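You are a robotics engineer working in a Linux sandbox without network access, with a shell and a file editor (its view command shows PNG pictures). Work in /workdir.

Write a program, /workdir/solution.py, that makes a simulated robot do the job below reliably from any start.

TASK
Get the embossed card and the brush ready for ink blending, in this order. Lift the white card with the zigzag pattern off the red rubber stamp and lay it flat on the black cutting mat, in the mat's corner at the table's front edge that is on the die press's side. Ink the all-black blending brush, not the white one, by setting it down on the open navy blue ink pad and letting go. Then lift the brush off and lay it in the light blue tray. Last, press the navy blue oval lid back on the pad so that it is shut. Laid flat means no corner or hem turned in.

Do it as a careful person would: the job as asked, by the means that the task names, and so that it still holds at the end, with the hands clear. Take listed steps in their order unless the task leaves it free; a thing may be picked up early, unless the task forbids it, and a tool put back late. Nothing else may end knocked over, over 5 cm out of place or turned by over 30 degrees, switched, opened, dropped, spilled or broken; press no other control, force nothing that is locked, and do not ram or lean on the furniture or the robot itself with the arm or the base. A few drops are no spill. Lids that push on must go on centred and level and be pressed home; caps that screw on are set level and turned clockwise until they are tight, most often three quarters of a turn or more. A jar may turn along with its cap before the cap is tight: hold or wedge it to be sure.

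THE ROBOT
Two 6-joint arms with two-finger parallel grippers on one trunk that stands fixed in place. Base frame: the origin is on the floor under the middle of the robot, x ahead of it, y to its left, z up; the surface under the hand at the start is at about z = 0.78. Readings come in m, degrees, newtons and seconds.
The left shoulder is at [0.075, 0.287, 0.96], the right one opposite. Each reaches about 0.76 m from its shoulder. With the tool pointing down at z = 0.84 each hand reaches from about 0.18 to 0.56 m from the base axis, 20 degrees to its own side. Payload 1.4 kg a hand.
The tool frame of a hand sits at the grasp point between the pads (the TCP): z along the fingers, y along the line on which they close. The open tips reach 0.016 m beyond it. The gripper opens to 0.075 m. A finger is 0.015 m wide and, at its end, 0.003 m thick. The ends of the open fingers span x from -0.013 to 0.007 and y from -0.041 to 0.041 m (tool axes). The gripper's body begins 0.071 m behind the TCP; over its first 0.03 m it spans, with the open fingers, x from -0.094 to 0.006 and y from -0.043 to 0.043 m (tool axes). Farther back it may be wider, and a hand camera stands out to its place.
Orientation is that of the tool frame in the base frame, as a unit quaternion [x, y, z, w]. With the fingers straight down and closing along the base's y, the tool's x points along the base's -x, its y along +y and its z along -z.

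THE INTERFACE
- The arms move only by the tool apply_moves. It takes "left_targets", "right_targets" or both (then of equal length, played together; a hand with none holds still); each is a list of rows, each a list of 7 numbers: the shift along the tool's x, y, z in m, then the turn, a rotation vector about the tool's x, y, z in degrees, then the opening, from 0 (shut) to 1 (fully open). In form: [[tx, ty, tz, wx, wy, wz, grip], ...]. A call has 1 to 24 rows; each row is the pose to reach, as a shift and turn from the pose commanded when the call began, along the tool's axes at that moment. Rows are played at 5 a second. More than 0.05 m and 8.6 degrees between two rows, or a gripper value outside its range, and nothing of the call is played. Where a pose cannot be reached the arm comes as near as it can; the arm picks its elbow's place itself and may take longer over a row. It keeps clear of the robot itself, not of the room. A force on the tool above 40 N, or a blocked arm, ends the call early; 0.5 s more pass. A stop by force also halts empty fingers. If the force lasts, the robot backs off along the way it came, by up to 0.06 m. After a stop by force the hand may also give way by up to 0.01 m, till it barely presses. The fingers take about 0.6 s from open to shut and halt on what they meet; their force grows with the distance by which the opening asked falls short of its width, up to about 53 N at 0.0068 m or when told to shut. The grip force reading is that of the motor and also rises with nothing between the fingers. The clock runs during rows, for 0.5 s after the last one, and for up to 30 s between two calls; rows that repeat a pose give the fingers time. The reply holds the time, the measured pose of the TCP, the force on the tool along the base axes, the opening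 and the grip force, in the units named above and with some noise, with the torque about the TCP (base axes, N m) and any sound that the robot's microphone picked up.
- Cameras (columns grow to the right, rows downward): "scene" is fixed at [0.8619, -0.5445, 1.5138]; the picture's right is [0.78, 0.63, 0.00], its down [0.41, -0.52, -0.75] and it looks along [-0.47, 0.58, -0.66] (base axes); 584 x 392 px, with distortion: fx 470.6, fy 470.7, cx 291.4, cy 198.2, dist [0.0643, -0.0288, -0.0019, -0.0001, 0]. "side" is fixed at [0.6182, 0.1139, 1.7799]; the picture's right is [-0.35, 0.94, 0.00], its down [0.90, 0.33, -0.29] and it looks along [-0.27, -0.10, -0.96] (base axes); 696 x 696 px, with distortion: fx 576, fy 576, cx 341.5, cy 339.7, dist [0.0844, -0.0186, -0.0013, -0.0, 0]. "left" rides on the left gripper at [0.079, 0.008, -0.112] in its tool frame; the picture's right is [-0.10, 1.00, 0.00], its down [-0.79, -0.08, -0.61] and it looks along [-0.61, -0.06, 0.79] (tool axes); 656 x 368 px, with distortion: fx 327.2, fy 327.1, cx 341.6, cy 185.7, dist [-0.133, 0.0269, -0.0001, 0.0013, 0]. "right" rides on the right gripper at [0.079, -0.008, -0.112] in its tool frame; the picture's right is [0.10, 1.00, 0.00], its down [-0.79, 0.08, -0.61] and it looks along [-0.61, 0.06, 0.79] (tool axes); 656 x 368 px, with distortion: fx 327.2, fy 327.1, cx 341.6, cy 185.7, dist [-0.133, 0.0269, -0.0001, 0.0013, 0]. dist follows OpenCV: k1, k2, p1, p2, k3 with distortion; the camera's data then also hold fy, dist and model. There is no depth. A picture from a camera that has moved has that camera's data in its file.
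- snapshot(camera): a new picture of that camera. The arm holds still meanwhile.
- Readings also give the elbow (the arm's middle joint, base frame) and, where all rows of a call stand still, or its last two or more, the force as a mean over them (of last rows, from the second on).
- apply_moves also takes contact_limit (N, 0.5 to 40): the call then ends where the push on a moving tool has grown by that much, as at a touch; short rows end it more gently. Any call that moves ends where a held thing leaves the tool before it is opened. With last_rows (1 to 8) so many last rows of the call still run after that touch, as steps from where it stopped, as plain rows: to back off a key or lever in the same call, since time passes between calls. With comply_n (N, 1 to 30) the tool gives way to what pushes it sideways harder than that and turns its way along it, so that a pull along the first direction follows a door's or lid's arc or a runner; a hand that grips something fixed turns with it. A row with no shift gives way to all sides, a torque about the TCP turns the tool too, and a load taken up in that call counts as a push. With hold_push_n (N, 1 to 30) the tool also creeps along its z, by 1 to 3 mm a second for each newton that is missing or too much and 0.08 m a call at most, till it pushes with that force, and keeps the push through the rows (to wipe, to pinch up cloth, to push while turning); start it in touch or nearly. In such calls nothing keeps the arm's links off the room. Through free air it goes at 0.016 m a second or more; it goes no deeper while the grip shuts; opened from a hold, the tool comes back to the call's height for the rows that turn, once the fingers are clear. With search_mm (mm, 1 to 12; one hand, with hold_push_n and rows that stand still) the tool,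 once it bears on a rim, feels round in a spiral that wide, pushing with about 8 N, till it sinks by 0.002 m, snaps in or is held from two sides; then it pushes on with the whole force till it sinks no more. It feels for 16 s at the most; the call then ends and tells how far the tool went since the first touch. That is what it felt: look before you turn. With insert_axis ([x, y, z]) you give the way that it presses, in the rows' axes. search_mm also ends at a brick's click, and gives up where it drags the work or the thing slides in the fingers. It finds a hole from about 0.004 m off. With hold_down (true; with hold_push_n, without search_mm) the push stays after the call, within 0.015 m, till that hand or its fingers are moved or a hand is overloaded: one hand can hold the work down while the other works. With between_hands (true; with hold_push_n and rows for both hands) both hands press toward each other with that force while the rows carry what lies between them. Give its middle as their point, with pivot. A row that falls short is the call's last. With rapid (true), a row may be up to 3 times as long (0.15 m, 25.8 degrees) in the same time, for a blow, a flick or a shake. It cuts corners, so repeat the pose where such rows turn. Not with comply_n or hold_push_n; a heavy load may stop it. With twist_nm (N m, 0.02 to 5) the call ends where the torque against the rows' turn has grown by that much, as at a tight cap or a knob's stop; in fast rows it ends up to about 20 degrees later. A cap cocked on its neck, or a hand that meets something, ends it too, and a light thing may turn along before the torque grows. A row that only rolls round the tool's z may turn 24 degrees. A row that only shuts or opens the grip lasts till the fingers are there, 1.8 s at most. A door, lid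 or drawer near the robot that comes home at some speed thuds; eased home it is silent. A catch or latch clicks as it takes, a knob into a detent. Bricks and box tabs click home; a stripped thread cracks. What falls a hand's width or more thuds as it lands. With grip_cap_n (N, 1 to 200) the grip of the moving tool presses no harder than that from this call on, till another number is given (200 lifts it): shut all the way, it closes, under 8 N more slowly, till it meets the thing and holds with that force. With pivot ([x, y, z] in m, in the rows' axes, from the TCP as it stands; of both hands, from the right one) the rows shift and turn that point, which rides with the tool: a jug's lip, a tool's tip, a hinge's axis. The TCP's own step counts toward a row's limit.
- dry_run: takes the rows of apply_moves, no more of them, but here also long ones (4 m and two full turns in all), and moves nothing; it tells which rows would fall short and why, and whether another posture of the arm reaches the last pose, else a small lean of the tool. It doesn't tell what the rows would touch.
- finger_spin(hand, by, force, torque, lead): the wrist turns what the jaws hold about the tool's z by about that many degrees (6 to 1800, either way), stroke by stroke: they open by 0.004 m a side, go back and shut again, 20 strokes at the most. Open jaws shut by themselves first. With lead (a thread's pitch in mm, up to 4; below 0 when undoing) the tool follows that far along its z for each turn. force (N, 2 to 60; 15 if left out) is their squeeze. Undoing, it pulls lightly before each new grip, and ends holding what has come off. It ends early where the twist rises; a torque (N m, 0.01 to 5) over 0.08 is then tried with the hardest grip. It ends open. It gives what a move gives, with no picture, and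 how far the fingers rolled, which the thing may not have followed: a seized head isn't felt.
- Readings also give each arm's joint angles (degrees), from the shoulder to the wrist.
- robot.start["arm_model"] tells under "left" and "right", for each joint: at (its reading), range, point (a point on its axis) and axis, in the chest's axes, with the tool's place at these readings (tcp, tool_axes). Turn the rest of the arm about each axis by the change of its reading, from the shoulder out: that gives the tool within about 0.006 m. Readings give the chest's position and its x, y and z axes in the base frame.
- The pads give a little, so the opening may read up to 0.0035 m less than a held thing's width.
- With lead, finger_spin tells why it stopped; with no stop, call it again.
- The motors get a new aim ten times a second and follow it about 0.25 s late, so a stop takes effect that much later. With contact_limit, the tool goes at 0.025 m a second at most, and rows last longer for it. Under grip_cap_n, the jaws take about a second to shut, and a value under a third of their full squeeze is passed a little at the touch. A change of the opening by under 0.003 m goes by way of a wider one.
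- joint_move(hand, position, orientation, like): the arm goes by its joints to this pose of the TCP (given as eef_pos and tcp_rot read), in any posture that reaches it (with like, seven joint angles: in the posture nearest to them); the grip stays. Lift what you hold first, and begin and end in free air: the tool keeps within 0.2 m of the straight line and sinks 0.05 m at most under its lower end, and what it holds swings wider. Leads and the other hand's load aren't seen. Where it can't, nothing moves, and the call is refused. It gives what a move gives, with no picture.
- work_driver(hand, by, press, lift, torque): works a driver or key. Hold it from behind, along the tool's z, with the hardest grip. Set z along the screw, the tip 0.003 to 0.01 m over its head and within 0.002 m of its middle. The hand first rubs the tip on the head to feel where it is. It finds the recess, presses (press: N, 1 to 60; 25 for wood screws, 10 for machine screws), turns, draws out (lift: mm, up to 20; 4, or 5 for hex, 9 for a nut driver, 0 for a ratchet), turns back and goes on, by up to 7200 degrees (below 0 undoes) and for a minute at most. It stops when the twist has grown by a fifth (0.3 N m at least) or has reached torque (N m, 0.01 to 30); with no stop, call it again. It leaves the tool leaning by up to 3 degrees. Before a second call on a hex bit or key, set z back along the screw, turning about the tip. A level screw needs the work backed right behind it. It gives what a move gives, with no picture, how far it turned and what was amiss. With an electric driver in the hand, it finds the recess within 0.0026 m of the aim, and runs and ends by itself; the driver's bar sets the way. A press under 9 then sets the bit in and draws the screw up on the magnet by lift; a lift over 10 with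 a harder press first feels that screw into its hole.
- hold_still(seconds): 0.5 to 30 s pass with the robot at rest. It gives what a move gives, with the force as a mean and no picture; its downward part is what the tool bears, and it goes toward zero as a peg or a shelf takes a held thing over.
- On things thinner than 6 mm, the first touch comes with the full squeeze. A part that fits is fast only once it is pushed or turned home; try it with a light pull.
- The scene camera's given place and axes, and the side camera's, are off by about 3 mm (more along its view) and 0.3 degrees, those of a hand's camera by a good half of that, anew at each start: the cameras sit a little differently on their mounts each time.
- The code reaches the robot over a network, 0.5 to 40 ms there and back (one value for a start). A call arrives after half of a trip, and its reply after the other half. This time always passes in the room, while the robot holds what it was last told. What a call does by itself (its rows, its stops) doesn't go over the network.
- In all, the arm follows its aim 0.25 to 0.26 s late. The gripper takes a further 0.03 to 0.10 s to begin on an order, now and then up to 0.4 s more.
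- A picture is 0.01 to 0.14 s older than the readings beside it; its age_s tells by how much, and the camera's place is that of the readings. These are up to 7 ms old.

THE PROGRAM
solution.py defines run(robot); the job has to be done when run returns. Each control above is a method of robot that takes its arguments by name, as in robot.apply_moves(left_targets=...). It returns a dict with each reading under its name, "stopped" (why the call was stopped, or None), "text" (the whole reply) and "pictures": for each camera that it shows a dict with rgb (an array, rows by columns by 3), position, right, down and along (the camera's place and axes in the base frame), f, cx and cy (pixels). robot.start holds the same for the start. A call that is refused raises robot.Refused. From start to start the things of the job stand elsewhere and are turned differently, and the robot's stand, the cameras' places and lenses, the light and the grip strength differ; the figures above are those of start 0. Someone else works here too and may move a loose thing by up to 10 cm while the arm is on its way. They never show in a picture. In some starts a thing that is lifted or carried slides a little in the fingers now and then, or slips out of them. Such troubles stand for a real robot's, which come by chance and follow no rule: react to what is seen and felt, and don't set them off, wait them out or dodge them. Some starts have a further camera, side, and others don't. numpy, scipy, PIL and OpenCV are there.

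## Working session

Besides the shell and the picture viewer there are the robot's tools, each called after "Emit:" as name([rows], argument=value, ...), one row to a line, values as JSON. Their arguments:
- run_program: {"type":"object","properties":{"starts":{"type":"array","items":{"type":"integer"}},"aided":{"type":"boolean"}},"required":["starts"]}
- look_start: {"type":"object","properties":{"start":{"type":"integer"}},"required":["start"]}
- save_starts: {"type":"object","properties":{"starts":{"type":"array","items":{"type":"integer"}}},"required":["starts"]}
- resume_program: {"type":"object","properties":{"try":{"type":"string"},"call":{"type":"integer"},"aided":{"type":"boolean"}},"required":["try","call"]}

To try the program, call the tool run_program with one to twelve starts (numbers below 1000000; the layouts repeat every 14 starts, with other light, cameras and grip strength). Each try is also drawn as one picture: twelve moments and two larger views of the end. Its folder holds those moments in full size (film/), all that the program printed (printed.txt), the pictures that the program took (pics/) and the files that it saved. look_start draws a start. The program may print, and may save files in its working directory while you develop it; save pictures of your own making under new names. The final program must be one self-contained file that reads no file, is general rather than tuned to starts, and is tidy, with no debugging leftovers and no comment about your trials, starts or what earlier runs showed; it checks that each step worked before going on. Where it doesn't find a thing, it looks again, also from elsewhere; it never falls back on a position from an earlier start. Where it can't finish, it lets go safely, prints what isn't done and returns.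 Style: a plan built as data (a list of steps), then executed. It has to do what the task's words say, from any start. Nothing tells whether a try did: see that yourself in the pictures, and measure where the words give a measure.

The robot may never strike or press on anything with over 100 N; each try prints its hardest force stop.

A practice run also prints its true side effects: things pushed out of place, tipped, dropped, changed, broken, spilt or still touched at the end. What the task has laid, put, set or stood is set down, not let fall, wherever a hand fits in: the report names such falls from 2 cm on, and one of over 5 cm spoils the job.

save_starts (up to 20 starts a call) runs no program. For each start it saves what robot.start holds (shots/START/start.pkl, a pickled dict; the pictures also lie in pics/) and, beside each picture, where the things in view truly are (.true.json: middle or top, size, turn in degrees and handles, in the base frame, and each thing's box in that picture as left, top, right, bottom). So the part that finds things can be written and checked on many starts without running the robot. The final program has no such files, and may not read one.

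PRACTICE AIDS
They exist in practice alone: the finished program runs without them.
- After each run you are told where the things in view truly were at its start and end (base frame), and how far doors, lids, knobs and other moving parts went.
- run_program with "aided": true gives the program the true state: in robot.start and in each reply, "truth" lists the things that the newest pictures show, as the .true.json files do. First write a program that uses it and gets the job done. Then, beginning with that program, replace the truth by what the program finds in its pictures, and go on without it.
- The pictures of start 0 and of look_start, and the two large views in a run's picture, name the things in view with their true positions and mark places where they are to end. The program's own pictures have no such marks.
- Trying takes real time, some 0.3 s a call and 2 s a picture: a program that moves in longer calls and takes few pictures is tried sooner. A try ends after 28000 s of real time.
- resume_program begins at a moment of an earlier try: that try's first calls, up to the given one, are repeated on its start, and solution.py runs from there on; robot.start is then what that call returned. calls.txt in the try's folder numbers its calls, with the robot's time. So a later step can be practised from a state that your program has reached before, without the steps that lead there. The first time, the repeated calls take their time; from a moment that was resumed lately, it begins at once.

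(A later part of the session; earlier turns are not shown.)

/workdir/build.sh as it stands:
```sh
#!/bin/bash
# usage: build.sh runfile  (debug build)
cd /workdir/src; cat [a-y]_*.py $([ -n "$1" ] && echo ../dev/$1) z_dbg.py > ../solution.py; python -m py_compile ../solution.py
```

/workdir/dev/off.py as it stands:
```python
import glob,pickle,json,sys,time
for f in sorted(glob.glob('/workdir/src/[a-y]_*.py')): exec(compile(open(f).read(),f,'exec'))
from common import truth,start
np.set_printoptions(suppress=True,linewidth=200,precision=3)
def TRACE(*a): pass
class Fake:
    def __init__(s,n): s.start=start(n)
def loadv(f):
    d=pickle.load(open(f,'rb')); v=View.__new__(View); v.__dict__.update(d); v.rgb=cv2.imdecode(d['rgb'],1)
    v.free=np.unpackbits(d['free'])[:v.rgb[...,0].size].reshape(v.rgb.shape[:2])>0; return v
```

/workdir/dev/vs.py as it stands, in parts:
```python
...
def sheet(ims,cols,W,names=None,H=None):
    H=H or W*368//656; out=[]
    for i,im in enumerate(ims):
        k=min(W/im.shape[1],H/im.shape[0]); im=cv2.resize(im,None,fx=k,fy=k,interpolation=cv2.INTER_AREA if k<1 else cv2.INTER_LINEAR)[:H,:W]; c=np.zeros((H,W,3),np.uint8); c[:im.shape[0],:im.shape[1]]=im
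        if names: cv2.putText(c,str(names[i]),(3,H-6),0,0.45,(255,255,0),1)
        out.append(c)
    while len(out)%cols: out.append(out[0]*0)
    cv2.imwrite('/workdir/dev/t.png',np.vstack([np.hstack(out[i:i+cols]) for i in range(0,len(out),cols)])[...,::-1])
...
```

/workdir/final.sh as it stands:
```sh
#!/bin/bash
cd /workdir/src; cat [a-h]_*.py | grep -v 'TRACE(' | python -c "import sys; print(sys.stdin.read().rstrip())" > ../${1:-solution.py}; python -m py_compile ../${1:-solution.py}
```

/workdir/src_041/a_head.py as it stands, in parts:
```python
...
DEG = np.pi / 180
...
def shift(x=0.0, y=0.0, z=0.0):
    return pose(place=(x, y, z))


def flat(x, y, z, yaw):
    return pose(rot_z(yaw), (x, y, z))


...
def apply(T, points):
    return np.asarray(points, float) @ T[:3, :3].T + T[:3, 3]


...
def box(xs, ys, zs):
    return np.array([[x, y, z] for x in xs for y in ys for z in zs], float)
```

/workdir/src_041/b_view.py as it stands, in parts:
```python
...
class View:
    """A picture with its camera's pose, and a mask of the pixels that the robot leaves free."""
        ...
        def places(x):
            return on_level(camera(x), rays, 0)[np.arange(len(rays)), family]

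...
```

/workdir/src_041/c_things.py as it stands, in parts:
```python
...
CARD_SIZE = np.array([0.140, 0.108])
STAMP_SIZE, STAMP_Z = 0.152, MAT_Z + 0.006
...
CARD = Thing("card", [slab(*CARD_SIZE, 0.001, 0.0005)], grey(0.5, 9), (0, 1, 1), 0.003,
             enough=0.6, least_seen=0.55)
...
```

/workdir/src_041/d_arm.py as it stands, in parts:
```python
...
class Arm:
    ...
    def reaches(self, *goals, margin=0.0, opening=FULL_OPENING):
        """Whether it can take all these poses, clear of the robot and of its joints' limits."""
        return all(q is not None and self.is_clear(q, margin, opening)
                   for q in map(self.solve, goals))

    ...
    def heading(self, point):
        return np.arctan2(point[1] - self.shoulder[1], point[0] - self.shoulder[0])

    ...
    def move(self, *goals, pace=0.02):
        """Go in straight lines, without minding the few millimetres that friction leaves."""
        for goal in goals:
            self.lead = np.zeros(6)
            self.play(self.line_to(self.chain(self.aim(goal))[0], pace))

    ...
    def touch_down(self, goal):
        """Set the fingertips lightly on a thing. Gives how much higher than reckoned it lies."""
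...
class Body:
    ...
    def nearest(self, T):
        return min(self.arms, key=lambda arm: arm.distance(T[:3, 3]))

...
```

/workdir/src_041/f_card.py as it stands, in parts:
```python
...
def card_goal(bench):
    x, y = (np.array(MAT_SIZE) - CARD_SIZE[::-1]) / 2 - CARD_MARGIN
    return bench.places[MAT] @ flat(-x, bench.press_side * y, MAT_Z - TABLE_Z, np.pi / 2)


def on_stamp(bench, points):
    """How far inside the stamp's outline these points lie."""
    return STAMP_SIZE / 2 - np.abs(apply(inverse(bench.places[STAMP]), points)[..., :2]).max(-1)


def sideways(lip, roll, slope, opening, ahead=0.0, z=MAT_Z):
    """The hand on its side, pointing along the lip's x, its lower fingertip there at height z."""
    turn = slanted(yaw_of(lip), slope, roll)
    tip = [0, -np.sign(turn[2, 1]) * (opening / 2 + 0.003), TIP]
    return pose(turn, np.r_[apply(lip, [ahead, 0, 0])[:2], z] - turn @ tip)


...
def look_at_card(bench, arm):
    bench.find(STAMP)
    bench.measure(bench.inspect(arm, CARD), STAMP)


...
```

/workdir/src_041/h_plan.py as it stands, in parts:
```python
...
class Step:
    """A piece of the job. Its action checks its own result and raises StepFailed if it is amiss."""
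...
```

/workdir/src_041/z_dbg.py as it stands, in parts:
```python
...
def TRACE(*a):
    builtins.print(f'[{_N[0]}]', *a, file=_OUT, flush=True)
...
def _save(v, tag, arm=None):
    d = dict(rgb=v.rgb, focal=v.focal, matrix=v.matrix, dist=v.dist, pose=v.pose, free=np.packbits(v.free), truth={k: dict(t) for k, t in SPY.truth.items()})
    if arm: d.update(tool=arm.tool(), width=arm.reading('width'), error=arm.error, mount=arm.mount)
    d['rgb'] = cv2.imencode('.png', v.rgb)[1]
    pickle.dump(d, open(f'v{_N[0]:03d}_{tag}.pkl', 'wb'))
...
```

Emit:
resume_program(try="044_start139", call=37)

```text
start 139: the program ran to its end; ended at 51 s after 3 calls; force stops 0; side effects: none; picture: runs/050_start139/film.png
truly, at the start (base frame, m): zigzag card middle [0.742, 0.069, 0.789], its own corners [[0.654, 0.069, 0.789], [0.72, -0.016, 0.788], [0.831, 0.07, 0.789], [0.764, 0.155, 0.789]], 100% lying open; near left corner of the cutting mat top [0.555, 0.105, 0.782], turned -90.0 degrees; blending brush middle [0.332, 0.039, 0.792], turned 176.0 degrees; ink pad middle [0.39, -0.067, 0.787], turned 116.0 degrees; powder tray top [0.289, -0.332, 0.783], turned -130.0 degrees; ink pad lid middle [0.26, -0.1, 0.786], turned -90.0 degrees; heat tool switch middle [0.517, -0.178, 0.838], slid to 0.0 (shut 0.0, open 0.01); powder tray middle [0.289, -0.332, 0.791], turned -130.0 degrees; heat tool middle [0.546, -0.122, 0.808], turned 62.0 degrees; heat tool stand middle [0.543, -0.129, 0.793], turned to -0.0 degrees (shut 0.0, open 80.0); clear press plate middle [0.485, 0.318, 0.781], turned -88.0 degrees; opal powder jar middle [0.675, -0.218, 0.799], turned -152.0 degrees
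truly, at the end (base frame, m): zigzag card middle [0.742, 0.069, 0.789], its own corners [[0.654, 0.069, 0.789], [0.72, -0.016, 0.788], [0.831, 0.07, 0.789], [0.764, 0.155, 0.789]], 100% lying open; near left corner of the cutting mat top [0.555, 0.105, 0.782], turned -90.0 degrees; blending brush middle [0.332, 0.039, 0.792], turned 176.0 degrees; ink pad middle [0.39, -0.067, 0.787], turned 116.0 degrees; powder tray top [0.289, -0.332, 0.783], turned -130.0 degrees; rubber background stamp middle [0.727, 0.122, 0.785], turned -83.0 degrees; jar lid middle [0.839, -0.039, 0.787], turned -90.0 degrees; cutting mat middle [0.706, -0.102, 0.781], turned -90.0 degrees; graph paper middle [0.702, -0.128, 0.783], its own corners [[0.63, 0.024, 0.783], [0.574, -0.237, 0.783], [0.774, -0.28, 0.783], [0.83, -0.019, 0.783]], 100% lying open; lattice cover die middle [0.674, 0.312, 0.782], turned -94.0 degrees; die storage board middle [0.672, 0.312, 0.781], turned -92.0 degrees; powder tray middle [0.289, -0.332, 0.791], turned -130.0 degrees; heat tool middle [0.546, -0.122, 0.808], turned 62.0 degrees; heat tool stand middle [0.543, -0.129, 0.793], turned to -0.0 degrees (shut 0.0, open 80.0); teaspoon middle [0.9, -0.12, 0.79], turned -86.0 degrees; opal powder jar middle [0.675, -0.218, 0.799], turned -152.0 degrees
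truly, parts that move: heat tool switch slides from 0 (shut) to 10 (open) mm: 0 at the start, 0 to 0 on the way, 0 at the end; heat tool stand turns from 0 (shut) to 80 (open) degrees: -0 at the start, -0 to -0 on the way, -0 at the end
47.3 [0.7162, 0.0736, 0.8067] [-8.4, 3.3, 2.3] [23.8, 73.9, 0.0, 45.7, 11.8, 94.7, -86.7]
50.9 [0.7161, 0.0736, 0.8066] [-3.2, 1.3, 1.9] [23.8, 73.9, 0.0, 45.8, 11.7, 94.7, -86.7]
```

Emit:
resume_program(try="044_start139", call=38)

```text
start 139: the program ran to its end; ended at 52 s after 3 calls; force stops 0; side effects: background stamp is still touched; picture: runs/051_start139/film.png
truly, at the start (base frame, m): zigzag card middle [0.742, 0.069, 0.789], its own corners [[0.654, 0.069, 0.789], [0.72, -0.016, 0.788], [0.831, 0.07, 0.789], [0.764, 0.155, 0.789]], 100% lying open; near left corner of the cutting mat top [0.555, 0.105, 0.782], turned -90.0 degrees; blending brush middle [0.332, 0.039, 0.792], turned 176.0 degrees; ink pad middle [0.39, -0.067, 0.787], turned 116.0 degrees; powder tray top [0.289, -0.332, 0.783], turned -130.0 degrees; ink pad lid middle [0.26, -0.1, 0.786], turned -90.0 degrees; heat tool switch middle [0.517, -0.178, 0.838], slid to 0.0 (shut 0.0, open 0.01); powder tray middle [0.289, -0.332, 0.791], turned -130.0 degrees; heat tool middle [0.546, -0.122, 0.808], turned 62.0 degrees; heat tool stand middle [0.543, -0.129, 0.793], turned to -0.0 degrees (shut 0.0, open 80.0); clear press plate middle [0.485, 0.318, 0.781], turned -88.0 degrees; opal powder jar middle [0.675, -0.218, 0.799], turned -152.0 degrees
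truly, at the end (base frame, m): zigzag card middle [0.742, 0.069, 0.789], its own corners [[0.654, 0.069, 0.789], [0.72, -0.016, 0.788], [0.831, 0.07, 0.789], [0.764, 0.155, 0.789]], 100% lying open; near left corner of the cutting mat top [0.555, 0.105, 0.782], turned -90.0 degrees; blending brush middle [0.332, 0.039, 0.792], turned 176.0 degrees; ink pad middle [0.39, -0.067, 0.787], turned 116.0 degrees; powder tray top [0.289, -0.332, 0.783], turned -130.0 degrees; rubber background stamp middle [0.727, 0.122, 0.785], turned -83.0 degrees; jar lid middle [0.839, -0.039, 0.787], turned -90.0 degrees; cutting mat middle [0.706, -0.102, 0.781], turned -90.0 degrees; graph paper middle [0.702, -0.128, 0.783], its own corners [[0.63, 0.024, 0.783], [0.574, -0.237, 0.783], [0.774, -0.28, 0.783], [0.83, -0.019, 0.783]], 100% lying open; lattice cover die middle [0.674, 0.312, 0.782], turned -94.0 degrees; die storage board middle [0.672, 0.312, 0.781], turned -92.0 degrees; powder tray middle [0.289, -0.332, 0.791], turned -130.0 degrees; heat tool middle [0.546, -0.122, 0.808], turned 62.0 degrees; heat tool stand middle [0.543, -0.129, 0.793], turned to -0.0 degrees (shut 0.0, open 80.0); teaspoon middle [0.9, -0.12, 0.79], turned -86.0 degrees; opal powder jar middle [0.675, -0.218, 0.799], turned -152.0 degrees
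truly, parts that move: heat tool switch slides from 0 (shut) to 10 (open) mm: 0 at the start, 0 to 0 on the way, 0 at the end; heat tool stand turns from 0 (shut) to 80 (open) degrees: -0 at the start, -0 to -0 on the way, -0 at the end
48.3 [0.7164, 0.0736, 0.8052] [-2.7, 0.9, 2.3] [23.8, 74.0, 0.0, 45.8, 11.4, 94.7, -86.7]
51.9 [0.7165, 0.0735, 0.8053] [-1.0, 0.8, 2.9] [23.8, 74.0, 0.0, 45.8, 11.3, 94.7, -86.7]
```

Emit:
resume_program(try="044_start139", call=39)

```text
start 139: the program ran to its end; ended at 53 s after 3 calls; force stops 0; side effects: none; picture: runs/052_start139/film.png
truly, at the start (base frame, m): zigzag card middle [0.742, 0.069, 0.789], its own corners [[0.654, 0.069, 0.789], [0.72, -0.016, 0.788], [0.831, 0.07, 0.789], [0.764, 0.155, 0.789]], 100% lying open; near left corner of the cutting mat top [0.555, 0.105, 0.782], turned -90.0 degrees; blending brush middle [0.332, 0.039, 0.792], turned 176.0 degrees; ink pad middle [0.39, -0.067, 0.787], turned 116.0 degrees; powder tray top [0.289, -0.332, 0.783], turned -130.0 degrees; ink pad lid middle [0.26, -0.1, 0.786], turned -90.0 degrees; heat tool switch middle [0.517, -0.178, 0.838], slid to 0.0 (shut 0.0, open 0.01); powder tray middle [0.289, -0.332, 0.791], turned -130.0 degrees; heat tool middle [0.546, -0.122, 0.808], turned 62.0 degrees; heat tool stand middle [0.543, -0.129, 0.793], turned to -0.0 degrees (shut 0.0, open 80.0); clear press plate middle [0.485, 0.318, 0.781], turned -88.0 degrees; opal powder jar middle [0.675, -0.218, 0.799], turned -152.0 degrees
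truly, at the end (base frame, m): zigzag card middle [0.743, 0.069, 0.789], its own corners [[0.655, 0.069, 0.789], [0.721, -0.016, 0.788], [0.831, 0.07, 0.789], [0.765, 0.155, 0.789]], 100% lying open; near left corner of the cutting mat top [0.555, 0.105, 0.782], turned -90.0 degrees; blending brush middle [0.332, 0.039, 0.792], turned 176.0 degrees; ink pad middle [0.39, -0.067, 0.787], turned 116.0 degrees; powder tray top [0.289, -0.332, 0.783], turned -130.0 degrees; rubber background stamp middle [0.727, 0.122, 0.785], turned -83.0 degrees; jar lid middle [0.839, -0.039, 0.787], turned -90.0 degrees; cutting mat middle [0.706, -0.102, 0.781], turned -90.0 degrees; graph paper middle [0.702, -0.128, 0.783], its own corners [[0.63, 0.024, 0.783], [0.574, -0.237, 0.783], [0.774, -0.28, 0.783], [0.83, -0.019, 0.783]], 100% lying open; lattice cover die middle [0.674, 0.312, 0.782], turned -94.0 degrees; die storage board middle [0.672, 0.312, 0.781], turned -92.0 degrees; powder tray middle [0.289, -0.332, 0.791], turned -130.0 degrees; heat tool middle [0.546, -0.122, 0.808], turned 62.0 degrees; heat tool stand middle [0.543, -0.129, 0.793], turned to -0.0 degrees (shut 0.0, open 80.0); teaspoon middle [0.9, -0.12, 0.79], turned -86.0 degrees; opal powder jar middle [0.675, -0.218, 0.799], turned -152.0 degrees
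truly, parts that move: heat tool switch slides from 0 (shut) to 10 (open) mm: 0 at the start, 0 to 0 on the way, 0 at the end; heat tool stand turns from 0 (shut) to 80 (open) degrees: -0 at the start, -0 to -0 on the way, -0 at the end
49.2 [0.718, 0.0725, 0.8068] [-3.5, 1.3, 2.3] [23.9, 74.1, 0.0, 45.8, 10.6, 95.0, -86.8]
52.8 [0.7179, 0.0727, 0.8064] [-2.7, 1.1, 2.1] [23.8, 74.1, 0.0, 45.8, 10.6, 94.9, -86.8]
```

```bash
cd /workdir; ./final.sh; cd dev; cat > s139.py <<'E'
from vs import *
fs=[f for p in sys.argv[1:] for r in sorted(glob.glob(f'/workdir/runs/{p}*')) for f in sorted(glob.glob(r+'/pics/*scene.png'))[-2:]]
sheet([cv2.imread(f)[150:392,40:340,::-1] for f in fs],6,300,[f.split('/')[3] for f in fs],H=242)
E
python s139.py 050 051 052
```

```text
(no output)
```

View /workdir/dev/t.png

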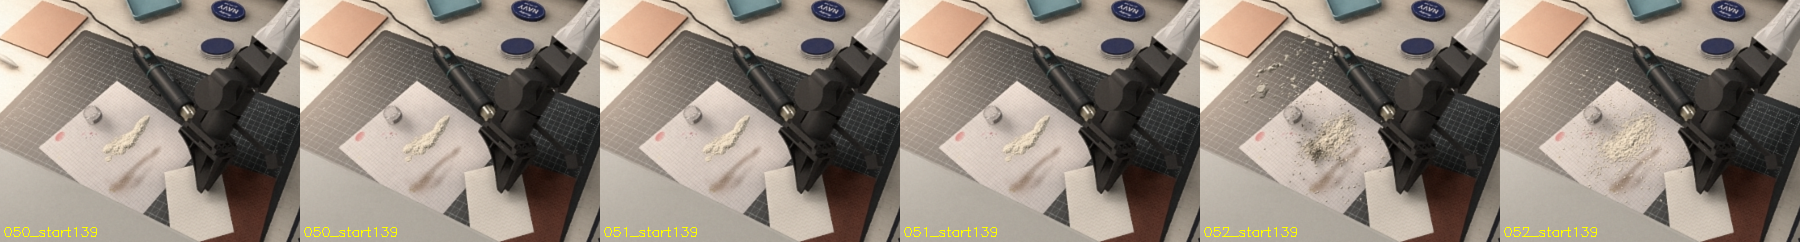

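```bash
cd /workdir; cat > dev/r_hazard.py <<'E'

def experiment(bench):
    arm = bench.body.nearest(card_goal(bench))
    rng = np.random.default_rng(1)
    def watch(*tag):
        v = View(bench.body.robot.snapshot(camera='scene')["pictures"]['scene']); _save(v, 'watch')
        TRACE('watch', *tag)
    for i in range(28):
        if i % 14 == 0:
            look_at_card(bench, arm)
            card = bench.places[CARD]
            spots = apply(card, box(*np.outer(CARD_SIZE, np.linspace(-0.3, 0.3, 21)), (0,)))
            spots = sorted(spots[on_stamp(bench, spots) > 0.015], key=arm.distance)[:80]
            watch('base')
        slope = (40, 24)[i % 2] * DEG
        for _ in range(30):
            s = spots[rng.integers(len(spots))]
            T = sideways(flat(*s, arm.heading(s)), bench.press_side * np.pi / 2, slope, 0.02, z=STAMP_Z + 0.001)
            if arm.reaches(T, shift(z=0.03) @ T, shift(z=-0.012) @ T): break
            slope = max(slope - DEG, 24 * DEG)
        else:
            continue
        arm.opening = 0.02
        if i % 14: arm.move(shift(z=0.03) @ T)
        felt = arm.touch_down(T)
        arm.move(shift(z=0.03) @ T, pace=0.01)
        watch(i, round(slope / DEG), round(felt * 1000, 1))
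PLAN = [PLAN[0], PLAN[1], Step('experiment', experiment, 1)]
E
./build.sh r_hazard.py
```

```text
(no output)
```

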